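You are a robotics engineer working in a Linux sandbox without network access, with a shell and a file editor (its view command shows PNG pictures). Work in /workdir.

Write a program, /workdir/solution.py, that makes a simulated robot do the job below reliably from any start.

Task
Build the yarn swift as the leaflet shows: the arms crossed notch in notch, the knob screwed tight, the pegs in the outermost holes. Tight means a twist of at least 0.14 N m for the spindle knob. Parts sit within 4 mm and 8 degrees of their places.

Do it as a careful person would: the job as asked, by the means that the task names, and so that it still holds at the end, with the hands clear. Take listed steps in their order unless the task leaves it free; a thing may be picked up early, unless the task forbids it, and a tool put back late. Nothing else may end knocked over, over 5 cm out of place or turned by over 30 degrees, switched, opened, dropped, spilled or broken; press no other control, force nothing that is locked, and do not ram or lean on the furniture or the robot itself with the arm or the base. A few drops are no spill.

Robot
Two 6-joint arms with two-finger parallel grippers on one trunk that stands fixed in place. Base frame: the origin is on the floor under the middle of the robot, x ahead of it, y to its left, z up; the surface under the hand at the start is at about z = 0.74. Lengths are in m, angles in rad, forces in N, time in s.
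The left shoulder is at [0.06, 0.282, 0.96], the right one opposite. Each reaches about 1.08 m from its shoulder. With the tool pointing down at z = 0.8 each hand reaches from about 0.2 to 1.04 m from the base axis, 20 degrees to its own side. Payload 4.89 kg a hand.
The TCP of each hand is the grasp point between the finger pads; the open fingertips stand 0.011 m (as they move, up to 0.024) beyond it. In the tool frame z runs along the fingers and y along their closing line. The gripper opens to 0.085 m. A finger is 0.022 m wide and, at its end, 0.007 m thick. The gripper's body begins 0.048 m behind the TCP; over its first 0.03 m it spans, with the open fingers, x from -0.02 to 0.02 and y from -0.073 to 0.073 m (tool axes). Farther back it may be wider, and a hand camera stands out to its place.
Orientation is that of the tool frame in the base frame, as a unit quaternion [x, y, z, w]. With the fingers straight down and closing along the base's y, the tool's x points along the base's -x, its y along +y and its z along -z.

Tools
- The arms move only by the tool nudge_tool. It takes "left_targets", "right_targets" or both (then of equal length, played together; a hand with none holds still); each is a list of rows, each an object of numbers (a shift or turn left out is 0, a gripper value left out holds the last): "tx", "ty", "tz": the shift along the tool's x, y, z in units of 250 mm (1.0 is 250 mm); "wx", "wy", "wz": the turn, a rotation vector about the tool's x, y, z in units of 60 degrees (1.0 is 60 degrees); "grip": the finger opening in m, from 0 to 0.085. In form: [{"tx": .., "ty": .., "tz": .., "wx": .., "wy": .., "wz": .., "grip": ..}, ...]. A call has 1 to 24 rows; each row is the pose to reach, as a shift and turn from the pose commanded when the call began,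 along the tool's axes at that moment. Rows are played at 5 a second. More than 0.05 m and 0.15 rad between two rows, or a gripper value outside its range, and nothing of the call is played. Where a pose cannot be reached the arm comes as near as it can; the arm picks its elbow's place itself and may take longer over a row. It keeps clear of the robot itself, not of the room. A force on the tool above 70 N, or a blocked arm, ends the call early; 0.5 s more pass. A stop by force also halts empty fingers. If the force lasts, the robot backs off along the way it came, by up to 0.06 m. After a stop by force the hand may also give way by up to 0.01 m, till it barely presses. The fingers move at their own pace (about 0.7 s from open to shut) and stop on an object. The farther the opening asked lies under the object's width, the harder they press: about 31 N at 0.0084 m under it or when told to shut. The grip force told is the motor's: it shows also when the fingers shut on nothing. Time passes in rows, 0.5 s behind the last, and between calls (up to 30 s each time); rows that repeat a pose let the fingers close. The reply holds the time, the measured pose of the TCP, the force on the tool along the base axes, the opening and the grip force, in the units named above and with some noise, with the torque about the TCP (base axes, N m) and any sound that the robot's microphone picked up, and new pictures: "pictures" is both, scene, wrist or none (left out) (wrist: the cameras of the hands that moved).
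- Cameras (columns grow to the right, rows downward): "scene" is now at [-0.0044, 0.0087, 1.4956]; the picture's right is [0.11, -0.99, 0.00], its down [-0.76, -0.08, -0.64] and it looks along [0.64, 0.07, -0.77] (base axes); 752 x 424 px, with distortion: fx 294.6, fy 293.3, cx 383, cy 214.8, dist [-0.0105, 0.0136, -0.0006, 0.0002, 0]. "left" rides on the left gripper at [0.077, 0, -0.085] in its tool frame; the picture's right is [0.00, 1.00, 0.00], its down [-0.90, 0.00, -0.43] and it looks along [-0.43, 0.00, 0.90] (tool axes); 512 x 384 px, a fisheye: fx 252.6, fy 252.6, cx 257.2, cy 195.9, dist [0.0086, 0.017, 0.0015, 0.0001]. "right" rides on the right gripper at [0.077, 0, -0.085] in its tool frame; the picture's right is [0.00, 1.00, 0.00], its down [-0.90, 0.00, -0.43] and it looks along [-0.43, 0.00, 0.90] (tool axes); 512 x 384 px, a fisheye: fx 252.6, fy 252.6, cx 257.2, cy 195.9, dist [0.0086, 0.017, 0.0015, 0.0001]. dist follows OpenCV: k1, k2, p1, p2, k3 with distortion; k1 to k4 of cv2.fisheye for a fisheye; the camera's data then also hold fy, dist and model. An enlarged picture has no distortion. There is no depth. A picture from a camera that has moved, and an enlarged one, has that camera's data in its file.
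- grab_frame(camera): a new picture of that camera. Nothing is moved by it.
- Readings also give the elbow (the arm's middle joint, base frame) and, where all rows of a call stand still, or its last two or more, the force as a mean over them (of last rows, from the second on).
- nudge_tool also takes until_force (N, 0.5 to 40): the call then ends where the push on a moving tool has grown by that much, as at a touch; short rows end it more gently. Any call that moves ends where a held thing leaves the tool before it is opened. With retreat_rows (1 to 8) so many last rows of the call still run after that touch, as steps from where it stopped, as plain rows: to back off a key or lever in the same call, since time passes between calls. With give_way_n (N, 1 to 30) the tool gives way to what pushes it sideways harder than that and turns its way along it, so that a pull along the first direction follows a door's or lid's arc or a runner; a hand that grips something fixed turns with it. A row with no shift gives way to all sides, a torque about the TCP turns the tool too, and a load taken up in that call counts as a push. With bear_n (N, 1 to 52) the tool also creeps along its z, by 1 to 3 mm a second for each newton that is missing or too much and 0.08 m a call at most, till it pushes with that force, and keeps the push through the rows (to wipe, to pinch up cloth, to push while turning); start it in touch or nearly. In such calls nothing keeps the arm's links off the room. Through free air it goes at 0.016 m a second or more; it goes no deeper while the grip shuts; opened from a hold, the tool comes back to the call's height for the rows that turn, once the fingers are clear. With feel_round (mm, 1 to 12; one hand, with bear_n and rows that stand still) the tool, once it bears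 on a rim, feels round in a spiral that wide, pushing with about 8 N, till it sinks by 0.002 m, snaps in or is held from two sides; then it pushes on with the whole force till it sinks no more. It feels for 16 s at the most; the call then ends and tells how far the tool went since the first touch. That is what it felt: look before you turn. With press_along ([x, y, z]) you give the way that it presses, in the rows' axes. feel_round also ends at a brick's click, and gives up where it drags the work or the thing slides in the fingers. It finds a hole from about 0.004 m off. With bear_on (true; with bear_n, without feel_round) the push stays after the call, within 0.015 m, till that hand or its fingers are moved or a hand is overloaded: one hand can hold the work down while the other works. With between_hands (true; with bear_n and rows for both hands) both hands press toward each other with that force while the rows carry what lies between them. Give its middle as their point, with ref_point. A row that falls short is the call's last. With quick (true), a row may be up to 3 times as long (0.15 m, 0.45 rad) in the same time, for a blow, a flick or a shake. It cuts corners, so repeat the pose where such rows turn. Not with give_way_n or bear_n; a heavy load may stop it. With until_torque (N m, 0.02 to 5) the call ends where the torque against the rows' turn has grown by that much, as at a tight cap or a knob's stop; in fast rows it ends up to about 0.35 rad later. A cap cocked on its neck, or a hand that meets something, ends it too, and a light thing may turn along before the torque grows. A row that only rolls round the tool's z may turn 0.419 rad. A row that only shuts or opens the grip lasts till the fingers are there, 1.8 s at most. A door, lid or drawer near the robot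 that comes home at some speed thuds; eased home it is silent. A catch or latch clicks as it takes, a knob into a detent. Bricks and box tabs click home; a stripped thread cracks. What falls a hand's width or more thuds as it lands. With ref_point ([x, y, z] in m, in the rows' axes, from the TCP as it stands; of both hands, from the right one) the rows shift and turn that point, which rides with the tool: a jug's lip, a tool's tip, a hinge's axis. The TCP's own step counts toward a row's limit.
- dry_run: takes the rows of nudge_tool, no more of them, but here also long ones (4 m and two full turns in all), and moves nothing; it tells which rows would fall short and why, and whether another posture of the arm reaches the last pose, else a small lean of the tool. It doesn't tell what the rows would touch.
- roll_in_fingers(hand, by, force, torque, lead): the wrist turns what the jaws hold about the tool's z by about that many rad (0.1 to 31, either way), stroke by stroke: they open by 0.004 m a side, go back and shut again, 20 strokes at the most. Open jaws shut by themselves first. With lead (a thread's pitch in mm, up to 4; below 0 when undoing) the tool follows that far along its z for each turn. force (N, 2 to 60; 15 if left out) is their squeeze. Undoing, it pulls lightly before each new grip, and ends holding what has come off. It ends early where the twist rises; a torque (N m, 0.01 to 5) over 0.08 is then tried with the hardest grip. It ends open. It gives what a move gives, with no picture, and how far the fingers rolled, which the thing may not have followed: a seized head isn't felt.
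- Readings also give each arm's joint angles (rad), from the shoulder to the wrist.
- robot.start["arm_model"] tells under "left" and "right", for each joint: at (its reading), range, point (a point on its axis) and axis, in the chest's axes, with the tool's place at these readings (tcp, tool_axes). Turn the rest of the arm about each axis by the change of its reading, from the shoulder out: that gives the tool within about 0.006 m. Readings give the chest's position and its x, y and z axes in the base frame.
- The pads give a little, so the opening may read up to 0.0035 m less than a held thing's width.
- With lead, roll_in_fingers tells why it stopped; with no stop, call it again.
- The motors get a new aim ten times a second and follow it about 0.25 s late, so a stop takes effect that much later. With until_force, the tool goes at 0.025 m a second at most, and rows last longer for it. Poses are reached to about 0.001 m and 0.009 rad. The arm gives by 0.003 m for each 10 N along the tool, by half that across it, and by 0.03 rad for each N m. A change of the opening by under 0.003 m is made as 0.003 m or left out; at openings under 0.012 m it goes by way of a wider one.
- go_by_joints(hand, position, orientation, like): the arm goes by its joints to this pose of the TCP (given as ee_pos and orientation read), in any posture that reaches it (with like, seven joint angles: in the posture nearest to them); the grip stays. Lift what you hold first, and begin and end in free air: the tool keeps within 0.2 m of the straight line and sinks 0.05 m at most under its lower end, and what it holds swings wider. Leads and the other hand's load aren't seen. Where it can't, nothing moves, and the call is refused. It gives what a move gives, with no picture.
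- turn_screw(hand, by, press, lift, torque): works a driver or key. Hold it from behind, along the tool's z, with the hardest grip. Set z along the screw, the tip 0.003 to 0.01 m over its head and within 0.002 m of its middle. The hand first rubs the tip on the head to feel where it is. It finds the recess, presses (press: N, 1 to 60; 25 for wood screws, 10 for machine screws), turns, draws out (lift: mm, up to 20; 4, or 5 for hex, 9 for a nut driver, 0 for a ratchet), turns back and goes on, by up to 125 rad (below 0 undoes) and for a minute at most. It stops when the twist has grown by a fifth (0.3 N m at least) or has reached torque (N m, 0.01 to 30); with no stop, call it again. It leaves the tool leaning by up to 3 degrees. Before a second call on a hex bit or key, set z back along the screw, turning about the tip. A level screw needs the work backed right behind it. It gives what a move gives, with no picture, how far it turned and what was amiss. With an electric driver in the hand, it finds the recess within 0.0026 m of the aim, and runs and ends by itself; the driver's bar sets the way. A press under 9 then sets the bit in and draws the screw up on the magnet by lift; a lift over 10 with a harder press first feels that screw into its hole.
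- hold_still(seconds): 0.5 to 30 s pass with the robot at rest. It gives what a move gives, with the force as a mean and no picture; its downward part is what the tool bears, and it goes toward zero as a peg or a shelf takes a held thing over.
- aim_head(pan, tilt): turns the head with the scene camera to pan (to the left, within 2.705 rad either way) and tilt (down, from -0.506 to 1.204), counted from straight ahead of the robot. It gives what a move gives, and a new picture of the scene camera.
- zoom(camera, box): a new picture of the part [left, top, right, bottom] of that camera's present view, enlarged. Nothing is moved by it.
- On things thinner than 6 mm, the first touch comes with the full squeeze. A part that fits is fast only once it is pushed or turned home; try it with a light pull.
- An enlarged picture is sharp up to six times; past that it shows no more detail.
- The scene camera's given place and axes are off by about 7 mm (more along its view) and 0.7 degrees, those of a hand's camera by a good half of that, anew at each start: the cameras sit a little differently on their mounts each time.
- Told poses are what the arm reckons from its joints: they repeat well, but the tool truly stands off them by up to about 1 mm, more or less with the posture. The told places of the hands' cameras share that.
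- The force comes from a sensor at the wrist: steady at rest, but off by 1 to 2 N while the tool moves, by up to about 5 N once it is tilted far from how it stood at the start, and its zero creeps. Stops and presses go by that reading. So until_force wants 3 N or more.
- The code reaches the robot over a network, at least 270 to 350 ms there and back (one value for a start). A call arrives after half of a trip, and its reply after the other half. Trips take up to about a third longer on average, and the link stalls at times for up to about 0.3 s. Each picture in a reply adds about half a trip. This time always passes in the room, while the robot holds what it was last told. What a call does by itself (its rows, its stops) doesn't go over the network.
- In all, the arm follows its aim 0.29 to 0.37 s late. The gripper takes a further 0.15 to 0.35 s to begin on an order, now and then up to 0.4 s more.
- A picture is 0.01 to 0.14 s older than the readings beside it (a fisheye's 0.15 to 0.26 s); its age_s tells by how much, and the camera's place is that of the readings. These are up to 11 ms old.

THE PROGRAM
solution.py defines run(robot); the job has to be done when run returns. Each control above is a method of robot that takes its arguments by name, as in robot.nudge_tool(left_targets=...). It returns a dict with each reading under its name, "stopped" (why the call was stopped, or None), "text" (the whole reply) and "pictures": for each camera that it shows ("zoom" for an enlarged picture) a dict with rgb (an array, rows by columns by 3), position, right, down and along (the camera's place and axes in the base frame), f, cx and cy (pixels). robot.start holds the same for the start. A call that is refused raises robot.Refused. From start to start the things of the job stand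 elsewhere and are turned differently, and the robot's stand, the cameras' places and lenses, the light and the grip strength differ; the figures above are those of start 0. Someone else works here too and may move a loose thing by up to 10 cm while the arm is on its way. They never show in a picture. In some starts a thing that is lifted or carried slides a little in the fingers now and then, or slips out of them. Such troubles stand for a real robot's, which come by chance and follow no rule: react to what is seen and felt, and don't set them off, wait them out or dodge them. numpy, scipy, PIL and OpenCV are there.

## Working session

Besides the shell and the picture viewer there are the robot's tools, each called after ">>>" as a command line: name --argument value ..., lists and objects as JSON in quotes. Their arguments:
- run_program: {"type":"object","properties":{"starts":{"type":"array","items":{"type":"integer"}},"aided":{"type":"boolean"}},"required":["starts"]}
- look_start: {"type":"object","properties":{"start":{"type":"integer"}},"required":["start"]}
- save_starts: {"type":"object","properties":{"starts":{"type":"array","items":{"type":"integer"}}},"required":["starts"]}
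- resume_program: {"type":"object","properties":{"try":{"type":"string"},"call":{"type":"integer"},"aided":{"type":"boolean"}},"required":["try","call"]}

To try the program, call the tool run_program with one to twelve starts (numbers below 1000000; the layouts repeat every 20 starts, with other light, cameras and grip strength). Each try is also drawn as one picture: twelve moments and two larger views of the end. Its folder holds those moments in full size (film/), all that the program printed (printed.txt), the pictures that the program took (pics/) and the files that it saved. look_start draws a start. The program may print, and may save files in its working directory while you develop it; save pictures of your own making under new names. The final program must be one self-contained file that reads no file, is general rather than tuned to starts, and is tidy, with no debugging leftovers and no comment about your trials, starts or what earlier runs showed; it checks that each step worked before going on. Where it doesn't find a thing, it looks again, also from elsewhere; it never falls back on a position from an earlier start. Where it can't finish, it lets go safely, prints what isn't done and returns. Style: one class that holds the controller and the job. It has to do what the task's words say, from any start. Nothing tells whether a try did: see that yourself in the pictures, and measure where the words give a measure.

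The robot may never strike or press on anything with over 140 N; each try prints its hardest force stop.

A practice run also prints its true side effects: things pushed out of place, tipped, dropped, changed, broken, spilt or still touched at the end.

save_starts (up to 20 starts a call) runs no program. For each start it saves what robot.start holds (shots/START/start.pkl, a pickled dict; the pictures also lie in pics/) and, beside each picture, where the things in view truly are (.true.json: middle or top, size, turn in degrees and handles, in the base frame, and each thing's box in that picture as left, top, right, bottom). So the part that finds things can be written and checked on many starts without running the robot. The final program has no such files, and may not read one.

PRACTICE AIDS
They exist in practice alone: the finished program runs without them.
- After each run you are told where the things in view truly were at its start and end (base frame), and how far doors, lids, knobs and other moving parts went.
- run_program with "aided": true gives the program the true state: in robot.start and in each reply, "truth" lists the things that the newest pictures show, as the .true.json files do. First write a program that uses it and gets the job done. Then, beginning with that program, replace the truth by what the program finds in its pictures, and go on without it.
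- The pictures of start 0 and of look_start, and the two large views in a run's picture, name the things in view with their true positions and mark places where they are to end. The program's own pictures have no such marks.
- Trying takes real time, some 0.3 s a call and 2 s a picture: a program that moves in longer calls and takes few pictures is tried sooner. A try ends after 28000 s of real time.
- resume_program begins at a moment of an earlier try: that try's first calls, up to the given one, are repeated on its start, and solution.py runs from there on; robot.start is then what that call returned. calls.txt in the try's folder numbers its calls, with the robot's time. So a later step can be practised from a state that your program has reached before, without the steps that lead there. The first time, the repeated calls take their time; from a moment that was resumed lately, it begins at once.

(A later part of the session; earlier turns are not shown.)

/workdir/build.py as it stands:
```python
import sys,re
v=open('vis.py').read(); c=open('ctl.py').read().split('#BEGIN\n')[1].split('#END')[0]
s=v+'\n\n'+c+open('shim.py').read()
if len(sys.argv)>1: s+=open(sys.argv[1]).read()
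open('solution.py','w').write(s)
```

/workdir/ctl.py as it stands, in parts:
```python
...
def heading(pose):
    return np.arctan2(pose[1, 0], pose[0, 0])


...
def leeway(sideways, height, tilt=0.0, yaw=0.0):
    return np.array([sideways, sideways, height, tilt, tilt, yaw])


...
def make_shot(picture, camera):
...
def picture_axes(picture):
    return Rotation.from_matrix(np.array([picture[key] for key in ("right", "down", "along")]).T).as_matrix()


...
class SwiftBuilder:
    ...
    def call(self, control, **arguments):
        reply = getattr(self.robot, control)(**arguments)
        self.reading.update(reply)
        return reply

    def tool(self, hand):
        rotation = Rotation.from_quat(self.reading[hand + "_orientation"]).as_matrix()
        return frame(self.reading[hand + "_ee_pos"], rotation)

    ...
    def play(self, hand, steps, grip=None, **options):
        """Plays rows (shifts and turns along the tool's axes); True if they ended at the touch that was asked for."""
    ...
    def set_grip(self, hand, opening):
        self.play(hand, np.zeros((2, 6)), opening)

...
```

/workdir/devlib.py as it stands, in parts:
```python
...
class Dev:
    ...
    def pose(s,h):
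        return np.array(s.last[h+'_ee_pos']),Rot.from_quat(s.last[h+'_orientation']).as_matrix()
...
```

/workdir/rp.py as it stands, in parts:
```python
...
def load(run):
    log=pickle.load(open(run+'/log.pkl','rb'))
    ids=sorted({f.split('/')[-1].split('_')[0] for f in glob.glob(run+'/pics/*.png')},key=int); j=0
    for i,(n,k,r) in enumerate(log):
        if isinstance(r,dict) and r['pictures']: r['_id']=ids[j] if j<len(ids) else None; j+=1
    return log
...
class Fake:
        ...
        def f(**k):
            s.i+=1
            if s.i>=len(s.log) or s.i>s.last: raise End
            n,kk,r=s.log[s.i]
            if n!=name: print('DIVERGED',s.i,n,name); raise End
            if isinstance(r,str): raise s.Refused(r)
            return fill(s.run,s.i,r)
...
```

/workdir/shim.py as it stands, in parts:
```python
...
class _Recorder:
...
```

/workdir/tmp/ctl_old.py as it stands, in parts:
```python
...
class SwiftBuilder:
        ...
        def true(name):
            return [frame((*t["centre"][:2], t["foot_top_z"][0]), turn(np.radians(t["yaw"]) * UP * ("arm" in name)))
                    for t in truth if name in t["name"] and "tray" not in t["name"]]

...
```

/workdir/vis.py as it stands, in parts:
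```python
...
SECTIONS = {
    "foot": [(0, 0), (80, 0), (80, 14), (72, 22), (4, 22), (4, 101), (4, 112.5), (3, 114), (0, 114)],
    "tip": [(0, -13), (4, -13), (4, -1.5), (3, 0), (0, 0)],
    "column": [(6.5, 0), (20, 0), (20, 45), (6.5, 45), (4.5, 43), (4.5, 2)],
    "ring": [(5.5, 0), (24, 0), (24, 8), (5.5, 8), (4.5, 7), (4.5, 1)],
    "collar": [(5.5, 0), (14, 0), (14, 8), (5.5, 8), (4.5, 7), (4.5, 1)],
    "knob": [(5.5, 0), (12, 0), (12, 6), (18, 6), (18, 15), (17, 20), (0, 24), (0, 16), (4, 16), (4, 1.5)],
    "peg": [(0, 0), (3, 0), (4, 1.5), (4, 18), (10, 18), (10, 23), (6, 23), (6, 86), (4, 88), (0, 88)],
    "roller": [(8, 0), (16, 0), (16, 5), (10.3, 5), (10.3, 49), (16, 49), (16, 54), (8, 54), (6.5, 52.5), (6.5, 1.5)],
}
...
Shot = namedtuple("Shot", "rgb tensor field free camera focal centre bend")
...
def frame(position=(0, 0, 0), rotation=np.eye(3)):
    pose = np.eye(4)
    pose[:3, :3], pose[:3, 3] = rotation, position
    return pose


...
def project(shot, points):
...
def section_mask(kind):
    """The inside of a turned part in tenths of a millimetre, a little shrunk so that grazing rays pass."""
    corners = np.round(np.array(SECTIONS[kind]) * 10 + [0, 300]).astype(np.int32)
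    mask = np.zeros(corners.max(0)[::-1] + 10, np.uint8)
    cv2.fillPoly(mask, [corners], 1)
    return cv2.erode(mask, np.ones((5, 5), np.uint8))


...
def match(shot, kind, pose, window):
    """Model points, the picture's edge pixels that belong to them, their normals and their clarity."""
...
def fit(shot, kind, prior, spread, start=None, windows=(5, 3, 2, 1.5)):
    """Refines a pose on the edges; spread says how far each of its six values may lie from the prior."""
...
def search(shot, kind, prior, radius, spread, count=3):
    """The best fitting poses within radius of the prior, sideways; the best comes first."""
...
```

```bash
cd /workdir; grep -v " cal " runs/006*/printed.txt | cut -c1-330 | head -110
```

```text
#15 mount [  4.6    0.79  -2.93  -5.38  -0.51   1.89 559.78 -11.77 739.69] [0.23 0.17 0.18 0.3  0.12 0.11 0.07]
#15 mount [  4.6    0.77  -2.94  -5.47  -0.51   1.88 559.78 -11.77 739.69] [0.23 0.17 0.19 0.29 0.12 0.11 0.07]
#30 mount [ -1.87   1.15  -6.24  -5.92  -2.75   1.7  559.83 -12.59 741.16] [0.07 0.16 0.19 0.17 0.21 0.19 0.12]
#30 mount [ -1.85   1.13  -6.24  -6.01  -2.83   1.7  559.83 -12.59 741.16] [0.07 0.16 0.19 0.18 0.2  0.2  0.12]
#32 room column 0.0 27.168054166812535
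#35 pick column <[412.34 294.75 745.61] ax [-0. -0.] h -0.0 s 0.98> [ 0.34 -0.25  0.61]
#38 gripped False 0.04 [-0.4, -0.1, 0.0] [-0.26 -0.35 -0.21  0.   -4.    2.  ]
#41 in hand column <[577.92 -12.32 875.57] ax [-0.39  0.18] h 0.0 s 0.97> change [-0.12 -0.17  0.46 -0.3  -2.51  0.17] open 0.04
#41 target tip <[559.88 -12.76 855.17] ax [-0.  0.] h 0.0 s 0.96> [ 0.04 -0.17  0.01]
#42 over [-0.35  0.24  3.69]
#43 inserted True left [ 0.24 -0.26  0.19] [-0.7, 0.1, -0.2] [-0.02, -0.1, 0.03]
#46 inspect column <[560.33 -12.8  762.97] ax [-1.62  0.67] h 0.0 s 0.85> [ 0.5  -0.21 -0.2 ]
#46 room ring 0.0 20.913835950855315
#49 pick ring <[413.73 394.9  746.11] ax [-0. -0.] h 0.0 s 0.94> [ 0.73 -0.1   1.11]
#52 gripped False 0.048 [-0.3, 0.0, -0.3] [ 0.23  0.2  -0.32  2.    0.    4.  ]
#55 in hand ring <[580.2  -12.44 875.29] ax [-2.14 -0.29] h -0.0 s 0.96> change [-0.2   0.37 -0.22  0.56 -3.8  -1.22] open 0.048
#55 target tip <[559.82 -12.59 855.17] ax [-0.  0.] h 0.0 s 0.94> [-0.02  0.    0.01]
#56 over [-0.08 -0.29  3.12]
#57 inserted True left [ 0.42 -0.59  0.12] [0.3, 0.1, 0.1] [0.01, 0.0, 0.01]
#60 inspect ring <[560.04 -13.08 808.06] ax [-3.04  0.04] h 0.0 s 0.73> [ 0.2  -0.49 -0.1 ]
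#63 pick lower arm <[360.72 -12.17 753.86] ax [-0.  0.] h -94.5 s 0.87> [-0.28 -0.17  0.86]
#66 gripped False 0.0259 [-0.7, -0.1, -0.2] [ 0.16  0.02 -0.06  2.72 -2.94  1.94]
#69 in hand lower arm <[590.65 -13.32 875.27] ax [-1.6  9. ] h -90.0 s 0.85> change [  0.29   0.27   0.37   4.6  -10.31   0.01] open 0.0259
#69 target tip <[560.02 -12.69 855.16] ax [-0.  0.] h -0.0 s 0.88> [ 0.19 -0.1   0.  ]
#70 over [ 0.18 -0.55  3.36]
#71 inserted True left [-0.32 -0.55  0.16] [-0.5, 0.2, 0.5] [-0.01, -0.01, 0.02]
#74 inspect lower arm <[559.75 -13.01 816.15] ax [-0.66  3.15] h -90.0 s 0.64> [-0.08 -0.42 -0.02]
#77 pick upper arm <[410.48 -16.45 753.86] ax [ 0. -0.] h -94.5 s 1.00> [ 0.48 -0.45  0.86]
#80 gripped False 0.0259 [-0.7, 0.2, 0.0] [ 0.06  0.27 -0.27  0.11  2.83 -3.69]
#83 in hand upper arm <[559.65  17.11 875.71] ax [-2.06  4.14] h -0.1 s 0.85> change [-0.2   0.19  0.34 -2.15 -2.45  0.15] open 0.0259
#83 target tip <[559.68 -12.65 855.18] ax [ 0. -0.] h 0.0 s 0.84> [-0.15 -0.06  0.01]
#84 over [-0.36  0.13  2.67]
#85 inserted True left [ 0.39 -0.02  0.24] [-0.9, 0.0, 0.6] [0.01, -0.09, 0.0]
#88 inspect upper arm <[559.67 -12.75 816.01] ax [ 1.35 -0.46] h 0.0 s 0.68> [-0.16 -0.16 -0.15]
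#88 room collar 0.0 9.128526930316335
#92 pick collar <[ 535.59 -306.74  745.12] ax [-0.  0.] h -0.0 s 0.60> [-0.41  0.26  0.12]
#95 gripped False 0.0272 [0.4, 0.3, 0.5] [ 0.19 -0.26  0.15  2.   -2.   -2.  ]
#98 in hand collar <[573.24 -12.73 875.12] ax [-2.19  0.24] h 0.0 s 0.94> change [-0.31 -0.12  0.1  -1.46 -3.75  0.18] open 0.0272
#98 target tip <[559.25 -11.81 855.15] ax [0. 0.] h 0.0 s 0.79> [-0.58  0.78 -0.02]
#99 over [ 0.03 -0.35  3.38]
#100 inserted True left [ 0.23  0.05 -0.92] [-0.5, 0.5, 1.1] [-0.08, -0.04, 0.0]
#103 inspect collar <[559.78 -11.52 833.33] ax [-0.65 -0.71] h -0.0 s 0.75> [-0.05  1.07 -0.83]
#103 room knob -85.0 6.694747888300222
#106 pick knob <[ 547.85 -452.53  744.63] ax [0. 0.] h -0.0 s 0.91> [-0.15  0.47 -0.37]
#109 gripped False 0.036 [0.6, 0.3, 0.3] [ 0.    0.25 -0.6  -2.83 -0.12 -4.67]
#112 in hand knob <[575.28 -12.24 874.41] ax [-3.79 -4.68] h 84.8 s 0.88> change [ 0.45  0.44  0.28 -1.37 -0.08  0.45] open 0.036
#112 target tip <[559.06 -11.81 855.14] ax [-0. -0.] h -0.0 s 0.87> [-0.77  0.78 -0.02]
#113 over [0.16 0.28 3.07]
#114 inserted True left [0.56 0.18 7.47] [0.4, 0.4, 1.5] [-0.08, 0.02, 0.01]
#115 TEXT roll_in_fingers fingers rolled: 17.802 | strokes: 7
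#115 rolled [559.8 -11.7 873.9] 1.042721878368537 [-0.01, 0.05, -0.01] None
#116 TEXT roll_in_fingers fingers rolled: 15.708 | strokes: 6
#116 rolled [560.1 -12.  870.1] 1.0499818882066068 [-0.09, 0.0, 0.0] None
#117 TEXT roll_in_fingers fingers rolled: 4.206 | strokes: 4 | stopped: the twist at the wrist rose to the torque asked for
#117 rolled [559.8 -12.1 869.8] -2.534146683051067 [-0.07, 0.19, -0.01] the twist at the wrist rose to the torque asked for
#120 inspect knob <[559.94 -11.64 841.66] ax [-1.84 -0.01] h -0.0 s 0.91> [ 0.1   0.95 -0.5 ]
#122 cross <[558.92 -12.65 814.82] ax [ 0. -0.] h -90.0 s 0.88>
#122 room peg 0.0 38.97880605094632
#125 pick peg <[ 494.12 -314.02  746.72] ax [ 0. -0.] h -0.0 s 0.71> [ 0.12 -0.02 -0.28]
#128 gripped False 0.012 [0.6, 0.7, -0.2] [0.42 0.32 0.12 0.   2.   6.  ]
#132 in hand peg <[ 568.48 -177.34  854.5 ] ax [10.78  4.55] h -0.0 s 0.60> change [-1.16  0.13  0.17 -5.22 10.99 -0.21] open 0.012
#132 target arm end <[ 559.27 -177.56  834.14] ax [-0.  0.] h -90.0 s 0.73> [-0.68  0.03 -0.03]
#133 over [0.44 0.03 2.76]
#134 inserted False left [ 0.34 -0.17 -3.44] [0.2, 0.4, 0.6] [-0.1, 0.03, 0.0]
#136 inspect peg <[ 559.23 -177.29  816.59] ax [13.98 -0.2 ] h -90.0 s 0.74> [-0.72  0.3   0.43]
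#136 room peg 0.0 38.97880605094632
#141 pick peg <[501.97 298.52 747.89] ax [ 0. -0.] h -0.0 s 0.75> [-0.03 -0.48  0.89]
#144 gripped False 0.012 [-0.3, 0.2, 0.0] [ 0.17  0.08  0.68  0.    4.   -2.  ]
#148 in hand peg <[734.35 -12.09 854.85] ax [8.93 3.82] h -0.0 s 0.63> change [-0.48 -0.07  0.46 -4.6   4.84 -0.4 ] open 0.012
#148 target arm end <[725.46 -12.05 834.15] ax [ 0. -0.] h 0.3 s 0.78> [ 0.63  0.42 -0.01]
#149 over [-0.7   0.2   2.49]
#150 inserted False left [-0.9   0.3  -2.81] [-0.1, 0.4, 2.2] [-0.08, -0.01, 0.0]
#153 inspect peg <[724.4  -11.39 817.48] ax [10.79  0.3 ] h 0.0 s 0.85> [-0.43  1.09  1.31]
#153 room peg 0.0 41.232461331441904
#156 pick peg <[503.64 388.34 747.49] ax [ 0. -0.] h -0.0 s 0.72> [ 0.64 -0.66  0.49]
#159 gripped False 0.012 [-0.9, 0.0, 0.1] [ 0.64  0.06 -0.32  2.    2.   -2.  ]
#163 in hand peg <[568.45 152.89 854.19] ax [13.87  3.59] h -0.0 s 0.59> change [-0.79 -0.2   0.1  -5.25 10.23  0.22] open 0.012
#163 target arm end <[558.82 152.03 834.17] ax [ 0. -0.] h 90.1 s 0.81> [-0.89 -0.37  0.01]
#164 over [-0.56 -0.34  3.42]
#165 inserted False left [-0.16  0.13 -2.78] [-0.3, -0.1, 0.1] [0.13, -0.04, -0.01]
#168 inspect peg <[558.49 152.31 817.01] ax [11.6   0.76] h 90.0 s 0.78> [-1.22 -0.1   0.85]
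#168 room peg 0.0 26.491347509679084
#172 pick peg <[ 498.72 -403.77  746.9 ] ax [0. 0.] h -0.0 s 0.69> [-0.28  0.23 -0.1 ]
#175 gripped False 0.012 [0.4, 0.9, 0.4] [ 0.02 -0.23  0.3  -2.    2.    6.  ]
#179 in hand peg <[404.71 -12.61 854.55] ax [2.92 2.97] h -0.0 s 0.64> change [-0.21 -0.35  0.05 -4.18  2.91 -0.63] open 0.012
#179 target arm end <[394.11 -13.44 834.15] ax [-0.  0.] h -179.7 s 0.83> [-0.72 -0.74 -0.01]
#180 over [0.   0.13 3.2 ]
#181 inserted False left [ 0.1   0.33 -2.9 ] [0.4, 0.5, 0.4] [-0.08, 0.07, 0.01]
#184 inspect peg <[394.05 -12.75 815.45] ax [10.   -0.56] h -180.0 s 0.83> [-0.79 -0.05 -0.71]
#184 room roller 0.0 30.05618506858138
#188 pick roller <[582.24 297.33 746.32] ax [-0. -0.] h 0.0 s 0.82> [ 0.24 -0.67  1.32]
#191 gripped False 0.0317 [-0.1, 0.2, 0.0] [ 0.04 -0.03 -0.49 -4.    0.   -2.  ]
#194 in hand roller <[411.4  -12.5  924.46] ax [-0.77  6.14] h -0.0 s 0.84> change [ 0.1  -0.05  0.04 -4.92 -3.1   0.1 ] open 0.0317
#194 target peg <[394.41 -13.36 816.16] ax [6.91 0.61] h -180.0 s 0.81> [ 0.18 -0.6  -0.  ]
#195 over [-0.07 -0.66  3.31]
#196 inserted False left [-0.17 -0.36 -2.29] [-0.2, 0.3, 0.1] [-0.06, -0.02, -0.01]
#199 inspect roller <[395.3  -13.28 840.13] ax [-0.88  1.32] h -180.0 s 0.65> [ 0.47 -0.57  0.96]
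#199 room roller 0.0 41.81960665147473
#202 pick roller <[583.42 387.42 745.85] ax [-0. -0.] h -0.0 s 0.81> [ 0.42 -0.58  0.85]
#205 gripped False 0.0317 [0.3, 0.0, -0.1] [ 0.72  0.08 -0.57 -2.    6.   -2.  ]
#208 in hand roller <[575.73 152.   924.32] ax [-0.83  7.87] h -0.1 s 0.87> change [ 0.02 -0.05  0.58 -6.58 -1.15 -1.01] open 0.0317
#208 target peg <[558.61 152.12 816.16] ax [7.61 0.08] h 90.0 s 0.79> [-0.44 -0.28 -0.  ]
#209 over [ 0.8  -0.    3.36]
#210 inserted False left [-0.4  -0.1  -2.64] [0.0, 0.2, 0.3] [0.0, 0.02, 0.0]
#213 inspect roller <[559.04 151.7  840.18] ax [-1.52  0.29] h 90.0 s 0.70> [-0.67 -0.7   1.02]
#213 room roller 0.0 20.96030977391725
#217 pick roller <[ 618.42 -343.15  744.93] ax [-0. -0.] h 0.0 s 0.79> [-0.58 -0.15 -0.07]
#220 gripped False 0.0307 [-0.3, 0.9, 0.8] [ 0.02 -0.25 -0.09 -2.    0.    4.  ]
#223 in hand roller <[741.33 -13.25 925.05] ax [0.28 6.2 ] h -0.0 s 0.88> change [ 0.09 -0.38  0.22 -5.81 -1.19  0.09] open 0.0307
#223 target peg <[724.55 -10.26 816.16] ax [5.55 0.22] h 0.0 s 0.80> [ 0.21  2.23 -0.01]
```

View /workdir/runs/006_start1/film.png

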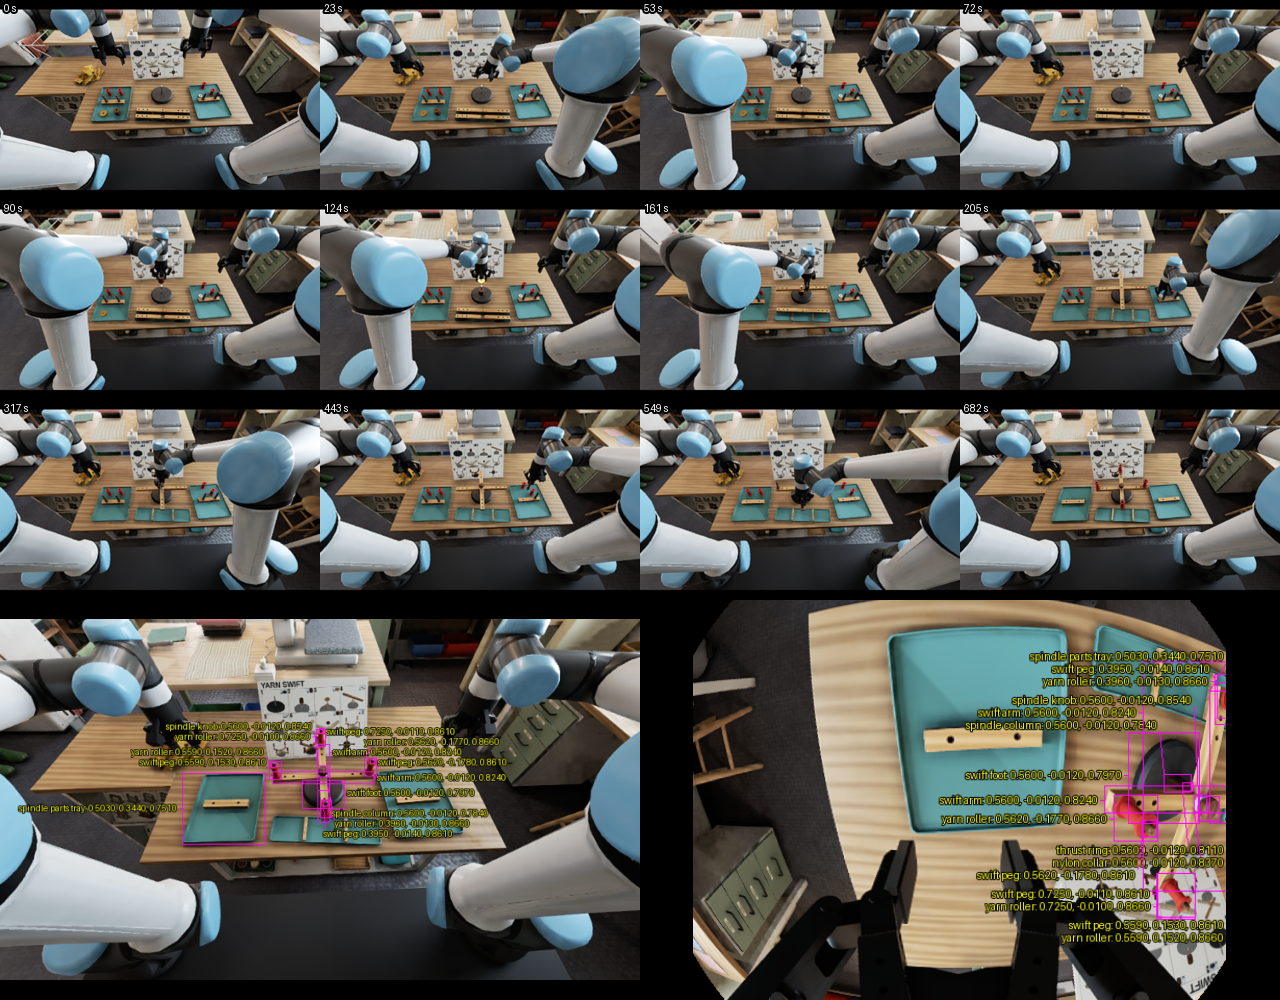

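```bash
cd /workdir; python3 rp.py 006 125 132 136 194 199 120
```

```text
(no output)
```

View /workdir/tmp/a.png

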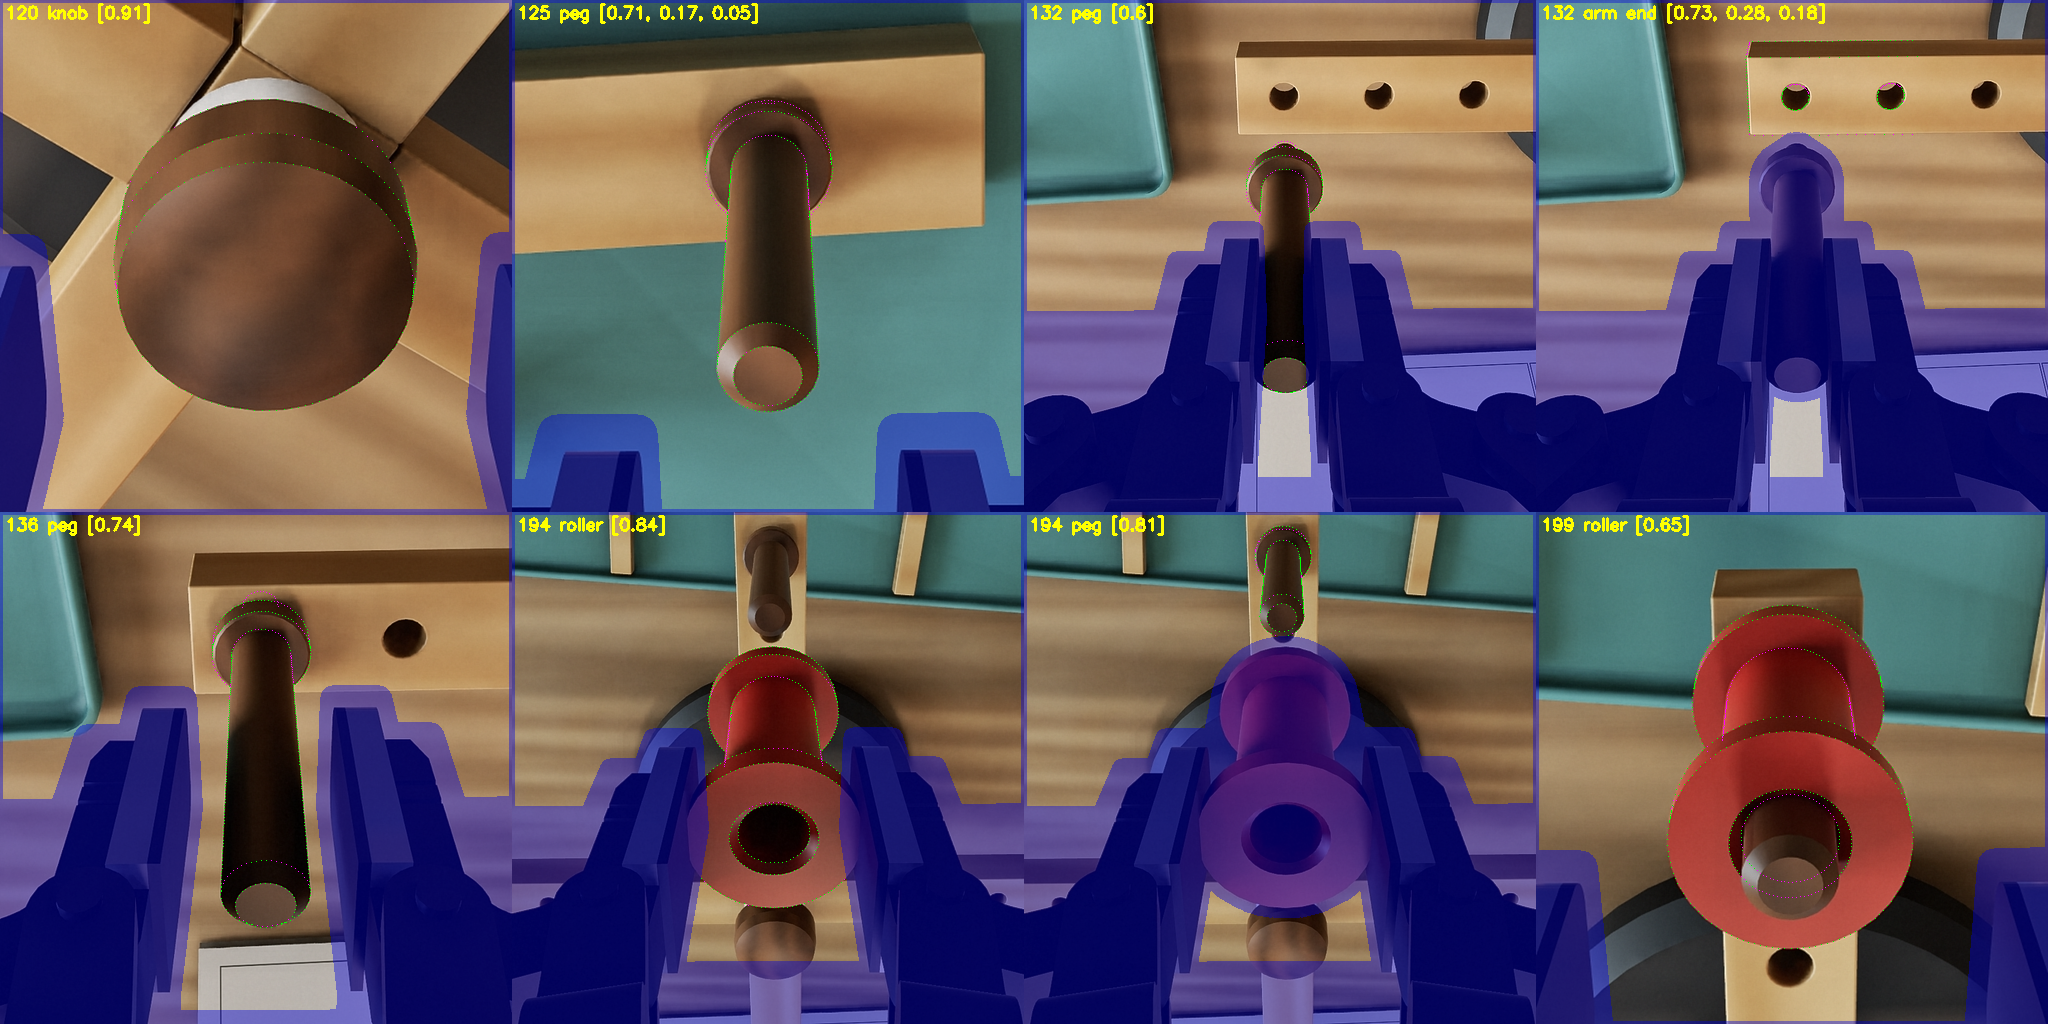

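```bash
cd /workdir; python3 rp.py 006 125 141 156 172 188 202 217 231; cat > t3.py <<'E'
import pickle, vis
from vis import *
np.set_printoptions(precision=2,suppress=True,linewidth=170)
out=pickle.load(open('tmp/out.pkl','rb'))
def score(kind,sec):
    vis.SECTIONS[kind]=sec; vis.section_mask.cache_clear(); r=[]
    for o in out:
        if o['kind']!=kind: continue
        shot=Shot(*o['shot']); f=fit(shot,kind,o['found'][0][0],np.array([.003,.003,.002,0,0,0]))
        p,t,n,c=match(shot,kind,f.pose,2); m=np.abs(((t-project(shot,p))*n).sum(1))
        r.append((f.support,np.mean(np.where(c>.3,np.minimum(m,1.5),1.5)),f.pose[2,3]*1e3))
    return np.array(r)
for a,b,rf in [(18,23,10),(16,22,10),(16,21,10),(17,22,10),(16,22,10.3),(16,22,9.7)]:
    r=score('peg',[(0,0),(3,0),(4,1.5),(4,a),(rf,a),(rf,b),(6,b),(6,86),(4,88),(0,88)]); print(a,b,rf,r.mean(0),r[:,2])
for w,h,b,ch in [(10.3,5,6.5,8),(10,5,6.5,8),(10.5,5,6.5,8),(11,5,6.5,8),(10,5,6.6,8.1),(10,5,6.5,8.5),(10,4,6.5,8),(10,6,6.5,8)]:
    r=score('roller',[(ch,0),(16,0),(16,h),(w,h),(w,54-h),(16,54-h),(16,54),(ch,54),(b,54-ch+b),(b,ch-b)]); print(w,h,b,ch,r.mean(0),r[:,2])
E
python3 t3.py
cat > x1.py <<'E'
def run(robot):
    rec=_Recorder(robot); b=SwiftBuilder(rec); h="right"
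    print(rec.start["text"])
    b.set_grip(h,0)
    for k in range(30):
        try: b.play(h,np.array([[0,0,0,0,0,0.01],[0,0,0,0,0,0.02],[0,0,0,0,0,0.02],[0,0,0,0,0,0.02]]))
        except RuntimeError as e: print(e)
        print(k,round(heading(b.tool(h)),3),b.reading[h+"_torque"],b.reading[h+"_ft_force"],b.reading[h+"_ee_pos"])
    b.set_grip(h,0.05)
    print(b.call("hold_still",seconds=1)["text"])
E
python3 build.py x1.py; sed -n 112,120p runs/006*/calls.txt | cut -c1-200
```

```text
18 23 10 [  0.72   0.57 747.27] [746.71 747.94 747.52 746.9 ]
16 22 10 [  0.82   0.46 747.15] [746.71 747.85 747.37 746.68]
16 21 10 [  0.83   0.45 746.88] [746.55 747.36 747.22 746.4 ]
17 22 10 [  0.83   0.45 747.42] [746.97 748.02 747.61 747.1 ]
16 22 10.3 [  0.65   0.64 746.93] [746.46 747.51 747.32 746.44]
16 22 9.7 [  0.69   0.6  747.19] [746.52 748.12 747.39 746.74]
10.3 5 6.5 8 [  0.81   0.49 745.52] [746.34 745.86 744.93 744.96]
10 5 6.5 8 [  0.8   0.5 745.5] [746.32 745.84 744.9  744.95]
10.5 5 6.5 8 [  0.93   0.34 745.5 ] [746.29 745.84 744.91 744.96]
11 5 6.5 8 [  0.78   0.52 745.51] [746.32 745.85 744.91 744.95]
10 5 6.6 8.1 [  0.8    0.49 745.34] [746.14 745.67 744.75 744.82]
10 5 6.5 8.5 [  0.58   0.75 745.42] [746.23 745.76 744.83 744.88]
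10 4 6.5 8 [  0.7    0.65 745.58] [746.41 745.92 744.99 744.98]
10 6 6.5 8 [  0.68   0.66 745.54] [746.38 745.89 744.93 744.95]
112 246.3 s zoom
113 248.0 s nudge_tool
114 250.8 s nudge_tool
115 316.6 s roll_in_fingers
116 382.1 s roll_in_fingers
117 420.1 s roll_in_fingers
118 421.9 s nudge_tool
119 423.2 s nudge_tool
120 423.6 s zoom
```

>>> resume_program --try "runs/006_start1" --call 117

```text
start 1: the program ran to its end; ended at 480 s after 33 calls; force stops 0; side effects: none; picture: runs/007_start1/film.png
truly, at the start (base frame, m): swift foot middle [0.56, -0.012, 0.797], turned -90.0 degrees; spindle column middle [0.412, 0.295, 0.767], turned -91.0 degrees; thrust ring middle [0.413, 0.395, 0.749], turned -91.0 degrees; nylon collar middle [0.536, -0.307, 0.749], turned 78.0 degrees; swift arm middle [0.361, -0.012, 0.762], turned -94.0 degrees; swift arm middle [0.41, -0.016, 0.762], turned -94.0 degrees; swift peg middle [0.503, 0.389, 0.791], turned -91.0 degrees; yarn roller middle [0.583, 0.388, 0.772], turned -91.0 degrees; swift peg middle [0.502, 0.299, 0.791], turned -91.0 degrees; yarn roller middle [0.582, 0.298, 0.772], turned -91.0 degrees; swift peg middle [0.494, -0.314, 0.791], turned -87.0 degrees; yarn roller middle [0.619, -0.343, 0.772], turned 103.0 degrees; swift peg middle [0.499, -0.404, 0.791], turned -87.0 degrees; yarn roller middle [0.551, -0.393, 0.772], turned 114.0 degrees; spindle knob middle [0.548, -0.453, 0.757], turned -39.0 degrees; spindle parts tray middle [0.503, 0.344, 0.751], turned -91.0 degrees
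truly, at the end (base frame, m): swift foot middle [0.56, -0.012, 0.797], turned -90.0 degrees; spindle column middle [0.56, -0.012, 0.784], turned -91.0 degrees; thrust ring middle [0.56, -0.012, 0.811], turned -91.0 degrees; nylon collar middle [0.56, -0.012, 0.837], turned 78.0 degrees; swift arm middle [0.56, -0.013, 0.824], turned -90.0 degrees; swift arm middle [0.56, -0.012, 0.824], turned 0.0 degrees; swift peg middle [0.503, 0.389, 0.791], turned -91.0 degrees; yarn roller middle [0.583, 0.388, 0.772], turned -91.0 degrees; swift peg middle [0.502, 0.299, 0.791], turned -91.0 degrees; yarn roller middle [0.582, 0.298, 0.772], turned -91.0 degrees; swift peg middle [0.494, -0.314, 0.791], turned -87.0 degrees; yarn roller middle [0.619, -0.343, 0.772], turned 103.0 degrees; swift peg middle [0.499, -0.404, 0.791], turned -87.0 degrees; yarn roller middle [0.551, -0.393, 0.772], turned 114.0 degrees; spindle knob middle [0.56, -0.012, 0.854], turned 46.0 degrees; swift arm tray middle [0.385, -0.014, 0.746], turned -94.0 degrees
.5597, -0.012, 0.8699]
7 -2.694 [-0.08, 0.1, 0.24] [0.7, 0.5, 0.4] [0.5597, -0.012, 0.8699]
8 -2.706 [-0.08, 0.06, 0.29] [0.3, 0.3, 0.4] [0.5597, -0.012, 0.8699]
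9 -2.721 [-0.04, 0.05, 0.49] [0.5, 0.1, 0.7] [0.5597, -0.012, 0.8699]
10 -2.743 [-0.04, 0.05, 0.46] [0.4, 0.2, 0.4] [0.5597, -0.012, 0.8698]
11 -2.761 [-0.02, 0.07, 0.44] [0.6, 0.0, 0.5] [0.5597, -0.012, 0.8698]
12 -2.78 [-0.07, 0.08, 0.43] [0.7, 0.3, 0.5] [0.5598, -0.012, 0.8698]
13 -2.804 [-0.01, 0.0, 0.29] [0.0, 0.0, 0.6] [0.5598, -0.0119, 0.8698]
14 -2.826 [-0.1, -0.05, 0.26] [-0.3, 0.7, 0.4] [0.5598, -0.0119, 0.8698]
15 -2.847 [-0.09, -0.02, 0.3] [-0.2, 0.6, 0.5] [0.5598, -0.0119, 0.8698]
16 -2.869 [-0.02, 0.03, 0.21] [0.1, 0.1, 0.8] [0.5597, -0.0119, 0.8698]
17 -2.891 [-0.04, 0.05, 0.26] [0.4, 0.1, 0.2] [0.5597, -0.0119, 0.8698]
18 -2.907 [-0.1, 0.02, 0.28] [0.1, 0.5, 0.4] [0.5597, -0.0119, 0.8698]
19 -2.927 [-0.04, 0.01, 0.3] [0.1, 0.0, 0.5] [0.5597, -0.0119, 0.8698]
20 -2.945 [-0.04, 0.05, 0.32] [0.4, 0.0, 0.0] [0.5597, -0.0119, 0.8698]
21 -2.963 [-0.09, 0.02, 0.33] [0.1, 0.3, -0.2] [0.5597, -0.0119, 0.8697]
22 -2.989 [-0.08, 0.1, 0.32] [0.7, 0.4, 0.0] [0.5597, -0.0119, 0.8697]
23 -3.008 [-0.04, 0.08, 0.31] [0.7, 0.1, 0.3] [0.5596, -0.0119, 0.8697]
24 -3.023 [0.02, 0.03, 0.29] [0.0, -0.1, 0.3] [0.5596, -0.0119, 0.8697]
25 -3.046 [-0.05, 0.13, 0.29] [0.8, 0.1, 0.5] [0.5596, -0.0119, 0.8697]
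26 -3.068 [-0.03, 0.04, 0.27] [0.1, 0.0, 0.2] [0.5596, -0.0119, 0.8698]
27 -3.092 [0.04, 0.08, 0.22] [0.6, -0.3, 0.1] [0.5596, -0.0118, 0.8697]
28 -3.112 [-0.11, 0.09, 0.18] [0.5, 0.5, 0.1] [0.5596, -0.0118, 0.8697]
29 -3.134 [-0.08, 0.04, 0.19] [0.4, 0.5, -0.1] [0.5595, -0.0118, 0.8697]
time_s: 479.5
left_ee_pos: [0.51, 0.3673, 1.0204]
left_orientation: [-0.001, 1.0, 0.0, -0.002]
left_ft_force: [-0.3, 0.3, -0.6]
left_mean force: [-0.39, 0.35, -0.81]
left_torque: [-0.04, -0.02, -0.02]
left_gripper_width: 0.0384
left_grasp_force: 0.0
left_joint angles: [-0.183, -0.093, 0.0, 1.976, 1.878, 1.573, -0.182]
left_elbow: [0.023, 0.406, 1.3829]
right_ee_pos: [0.5595, -0.0118, 0.8697]
right_orientation: [0.0, 1.0, -0.003, -0.005]
right_ft_force: [0.3, 0.9, 0.1]
right_mean force: [0.23, 0.82, 0.09]
right_torque: [-0.12, 0.05, -0.01]
right_gripper_width: 0.0499
right_grasp_force: 0.0
right_joint angles: [0.476, 0.511, 0.0, 1.648, 2.149, 1.571, 0.476]
right_elbow: [0.2422, -0.318, 1.3311]
chest position: [-0.0, 0.0, 0.96]
chest axes: [[1.0, 0.0, 0.0], [0.0, 1.0, 0.0], [0.0, 0.0, 1.0]]
head pan, tilt: [-0.037, 0.963]
```

```bash
cd /workdir; head -45 runs/007*/printed.txt | cut -c1-200
```

```text
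time_s: 420.1
left_ee_pos: [0.51, 0.3673, 1.0204]
left_orientation: [-0.001, 1.0, 0.0, -0.002]
left_ft_force: [-0.2, 0.2, -0.6]
left_mean force: [-0.39, 0.4, -0.67]
left_torque: [-0.02, -0.01, -0.01]
left_gripper_width: 0.0384
left_grasp_force: 0.1
left_joint angles: [-0.183, -0.093, 0.0, 1.976, 1.878, 1.573, -0.182]
left_elbow: [0.023, 0.406, 1.3829]
right_ee_pos: [0.5597, -0.0121, 0.8699]
right_orientation: [-0.299, 0.954, -0.001, -0.005]
right_ft_force: [1.1, 0.6, 0.4]
right_mean force: [0.97, 0.59, 0.42]
right_torque: [-0.07, 0.19, -0.01]
right_gripper_width: 0.0536
right_grasp_force: 0.1
right_joint angles: [0.475, 0.511, 0.0, 1.649, 2.15, 1.569, -0.131]
right_elbow: [0.2419, -0.3192, 1.331]
chest position: [-0.0, 0.0, 0.96]
chest axes: [[1.0, 0.0, 0.0], [0.0, 1.0, 0.0], [0.0, 0.0, 1.0]]
head pan, tilt: [-0.037, 0.963]
fingers rolled: 4.206
strokes: 4
stopped: the twist at the wrist rose to the torque asked for
0 -2.549 [-0.12, 0.13, 0.17] [1.0, 0.9, 0.2] [0.5597, -0.0121, 0.8701]
1 -2.572 [-0.16, 0.06, 0.18] [0.2, 0.9, 0.5] [0.5597, -0.0121, 0.87]
2 -2.589 [-0.15, 0.09, 0.19] [0.4, 0.9, 0.3] [0.5597, -0.012, 0.87]
3 -2.611 [-0.12, 0.01, 0.17] [0.1, 0.6, 0.1] [0.5597, -0.012, 0.87]
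4 -2.626 [-0.19, 0.08, 0.2] [0.6, 1.0, -0.3] [0.5597, -0.012, 0.87]
5 -2.653 [-0.17, 0.04, 0.18] [0.2, 1.0, 0.1] [0.5597, -0.012, 0.8699]
6 -2.669 [-0.16, 0.09, 0.21] [0.5, 0.9, 0.2] [0.5597, -0.012, 0.8699]
7 -2.694 [-0.08, 0.1, 0.24] [0.7, 0.5, 0.4] [0.5597, -0.012, 0.8699]
8 -2.706 [-0.08, 0.06, 0.29] [0.3, 0.3, 0.4] [0.5597, -0.012, 0.8699]
9 -2.721 [-0.04, 0.05, 0.49] [0.5, 0.1, 0.7] [0.5597, -0.012, 0.8699]
10 -2.743 [-0.04, 0.05, 0.46] [0.4, 0.2, 0.4] [0.5597, -0.012, 0.8698]
11 -2.761 [-0.02, 0.07, 0.44] [0.6, 0.0, 0.5] [0.5597, -0.012, 0.8698]
12 -2.78 [-0.07, 0.08, 0.43] [0.7, 0.3, 0.5] [0.5598, -0.012, 0.8698]
13 -2.804 [-0.01, 0.0, 0.29] [0.0, 0.0, 0.6] [0.5598, -0.0119, 0.8698]
14 -2.826 [-0.1, -0.05, 0.26] [-0.3, 0.7, 0.4] [0.5598, -0.0119, 0.8698]
15 -2.847 [-0.09, -0.02, 0.3] [-0.2, 0.6, 0.5] [0.5598, -0.0119, 0.8698]
16 -2.869 [-0.02, 0.03, 0.21] [0.1, 0.1, 0.8] [0.5597, -0.0119, 0.8698]
17 -2.891 [-0.04, 0.05, 0.26] [0.4, 0.1, 0.2] [0.5597, -0.0119, 0.8698]
18 -2.907 [-0.1, 0.02, 0.28] [0.1, 0.5, 0.4] [0.5597, -0.0119, 0.8698]
19 -2.927 [-0.04, 0.01, 0.3] [0.1, 0.0, 0.5] [0.5597, -0.0119, 0.8698]
```

```bash
cd /workdir; python3 - <<'E'
s=open('vis.py').read()
s=s.replace("(4, 18), (10, 18), (10, 23), (6, 23)","(4, 16), (10, 16), (10, 22), (6, 22)").replace("(10.3, 5), (10.3, 49)","(10.5, 5), (10.5, 49)")
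open('vis.py','w').write(s)
E
cat > t4.py <<'E'
import pickle,json,time,os
from ctl import *
np.set_printoptions(precision=2,suppress=True,linewidth=170)
for k in range(20):
    st=pickle.load(open(f'shots/{k}/start.pkl','rb'))
    p=st['pictures']['scene']; shot=make_shot(p,frame(p['position'],picture_axes(p)))
    t=time.time()
    f=search(shot,'foot',frame((0.65,0,0.74)),0.35,leeway(0.3,0.002),4)
    tr=None
    if os.path.exists(f'shots/{k}/pics/000_scene.true.json'):
        j=json.load(open(f'shots/{k}/pics/000_scene.true.json')); j=j if isinstance(j,list) else j['things']
        tr=[x['centre'] for x in j if 'foot' in x['name']]
    print(k,round(time.time()-t,1),[round(x.support,2) for x in f],f[0].pose[:3,3]*1e3,(f[0].pose[:3,3]-tr[0])[:2]*1e3 if tr else None, st['left_ee_pos'],st['right_ee_pos'], st['head pan, tilt'])
E
python3 t4.py
```

```text
0 0.7 [0.77, 0.34, 0.31, 0.27] [636.92  87.43 739.84] [-23.08  -0.57] [0.6131, 0.2864, 1.0827] [0.5405, -0.1482, 1.1156] [0.106, 0.876]
1 0.7 [0.78, 0.29, 0.25, 0.16] [563.34 -12.22 740.04] [ 3.34 -0.22] [0.5105, 0.2307, 1.0926] [0.5309, -0.1793, 1.1068] [-0.037, 0.963]
2 0.7 [0.74, 0.34, 0.27, 0.26] [607.18  92.57 739.91] [-2.82  4.57] [0.662, 0.3846, 1.0428] [0.5518, -0.0984, 1.1219] [0.131, 0.904]
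3 0.6 [0.69, 0.32, 0.29, 0.27] [704.41  86.98 740.19] None [0.6574, 0.3771, 1.0581] [0.5294, -0.1829, 1.0386] [0.176, 0.885]
4 0.8 [0.83, 0.28, 0.25, 0.2] [599.48  70.98 739.78] [-10.52 -17.02] [0.5709, 0.2856, 1.0961] [0.5348, -0.1685, 1.1024] [0.176, 0.929]
5 0.7 [0.8, 0.31, 0.28, 0.21] [618.88 -74.33 740.13] [  8.88 -12.33] [0.5679, 0.2064, 1.1085] [0.6658, -0.3409, 1.0714] [0.0, 0.925]
6 0.8 [0.84, 0.34, 0.25, 0.18] [674.34 -54.23 740.11] [14.34  7.77] [0.6033, 0.2238, 1.038] [0.6534, -0.3272, 1.1174] [-0.103, 0.878]
7 0.8 [0.55, 0.28, 0.26, 0.23] [618.35 -95.63 740.12] [ 8.35 16.37] [0.5518, 0.0979, 1.1128] [0.5703, -0.3662, 1.1015] [-0.168, 0.906]
8 0.7 [0.65, 0.32, 0.29, 0.29] [780.28  51.08 740.18] [20.28 13.08] [0.4744, 0.2988, 1.1438] [0.6136, -0.2556, 1.1244] [0.091, 0.808]
9 0.8 [0.78, 0.32, 0.27, 0.23] [766.24 -12.68 739.79] [ 6.24 -0.68] [0.5321, 0.176, 1.1224] [0.5209, -0.2073, 1.0827] [0.063, 0.824]
10 0.7 [0.75, 0.34, 0.33, 0.24] [665.87  41.16 740.12] [5.87 3.16] [0.6183, 0.2726, 1.1099] [0.5366, -0.1619, 1.1133] [0.054, 0.873]
11 0.7 [0.77, 0.31, 0.27, 0.2] [629.83  86.14 740.17] [19.83 -1.86] [0.5429, 0.2898, 1.1203] [0.552, -0.0972, 1.1168] [0.209, 0.948]
12 0.8 [0.86, 0.33, 0.25, 0.24] [607.88 -13.76 740.09] [-2.12 -1.76] [0.5211, 0.2068, 1.0664] [0.5342, -0.1692, 1.0697] [-0.052, 0.915]
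13 0.6 [0.68, 0.3, 0.29, 0.24] [667.64 -68.23 740.19] [ 7.64 -6.23] [0.5466, 0.1241, 1.1093] [0.5114, -0.2291, 1.1257] [-0.065, 0.881]
14 0.8 [0.86, 0.31, 0.28, 0.24] [608.03  97.26 740.21] [-1.97  9.26] [0.6138, 0.3964, 1.0617] [0.55, -0.1079, 1.0494] [0.194, 0.932]
15 0.8 [0.79, 0.31, 0.25, 0.24] [564.16 -20.6  740.11] [ 4.16 -8.6 ] [0.5215, 0.2047, 1.0494] [0.5118, -0.2291, 1.1312] [-0.042, 0.951]
16 0.6 [0.69, 0.33, 0.31, 0.28] [659.09  35.28 740.19] None [0.5289, 0.185, 1.0742] [0.5557, -0.263, 1.0493] [0.065, 0.888]
17 0.6 [0.76, 0.32, 0.3, 0.29] [703.27  -9.53 739.9 ] [-6.73  2.47] [0.5247, 0.1966, 1.082] [0.525, -0.1962, 1.0583] [-0.021, 0.838]
18 0.8 [0.76, 0.36, 0.34, 0.27] [ 605.05 -126.58  739.79] None [0.535, 0.1684, 1.1218] [0.6362, -0.3905, 1.1065] [-0.119, 0.899]
19 0.8 [0.73, 0.3, 0.3, 0.23] [668.88 -63.46 740.2 ] None [0.5355, 0.1647, 1.1431] [0.546, -0.2817, 1.1336] [-0.108, 0.894]
```

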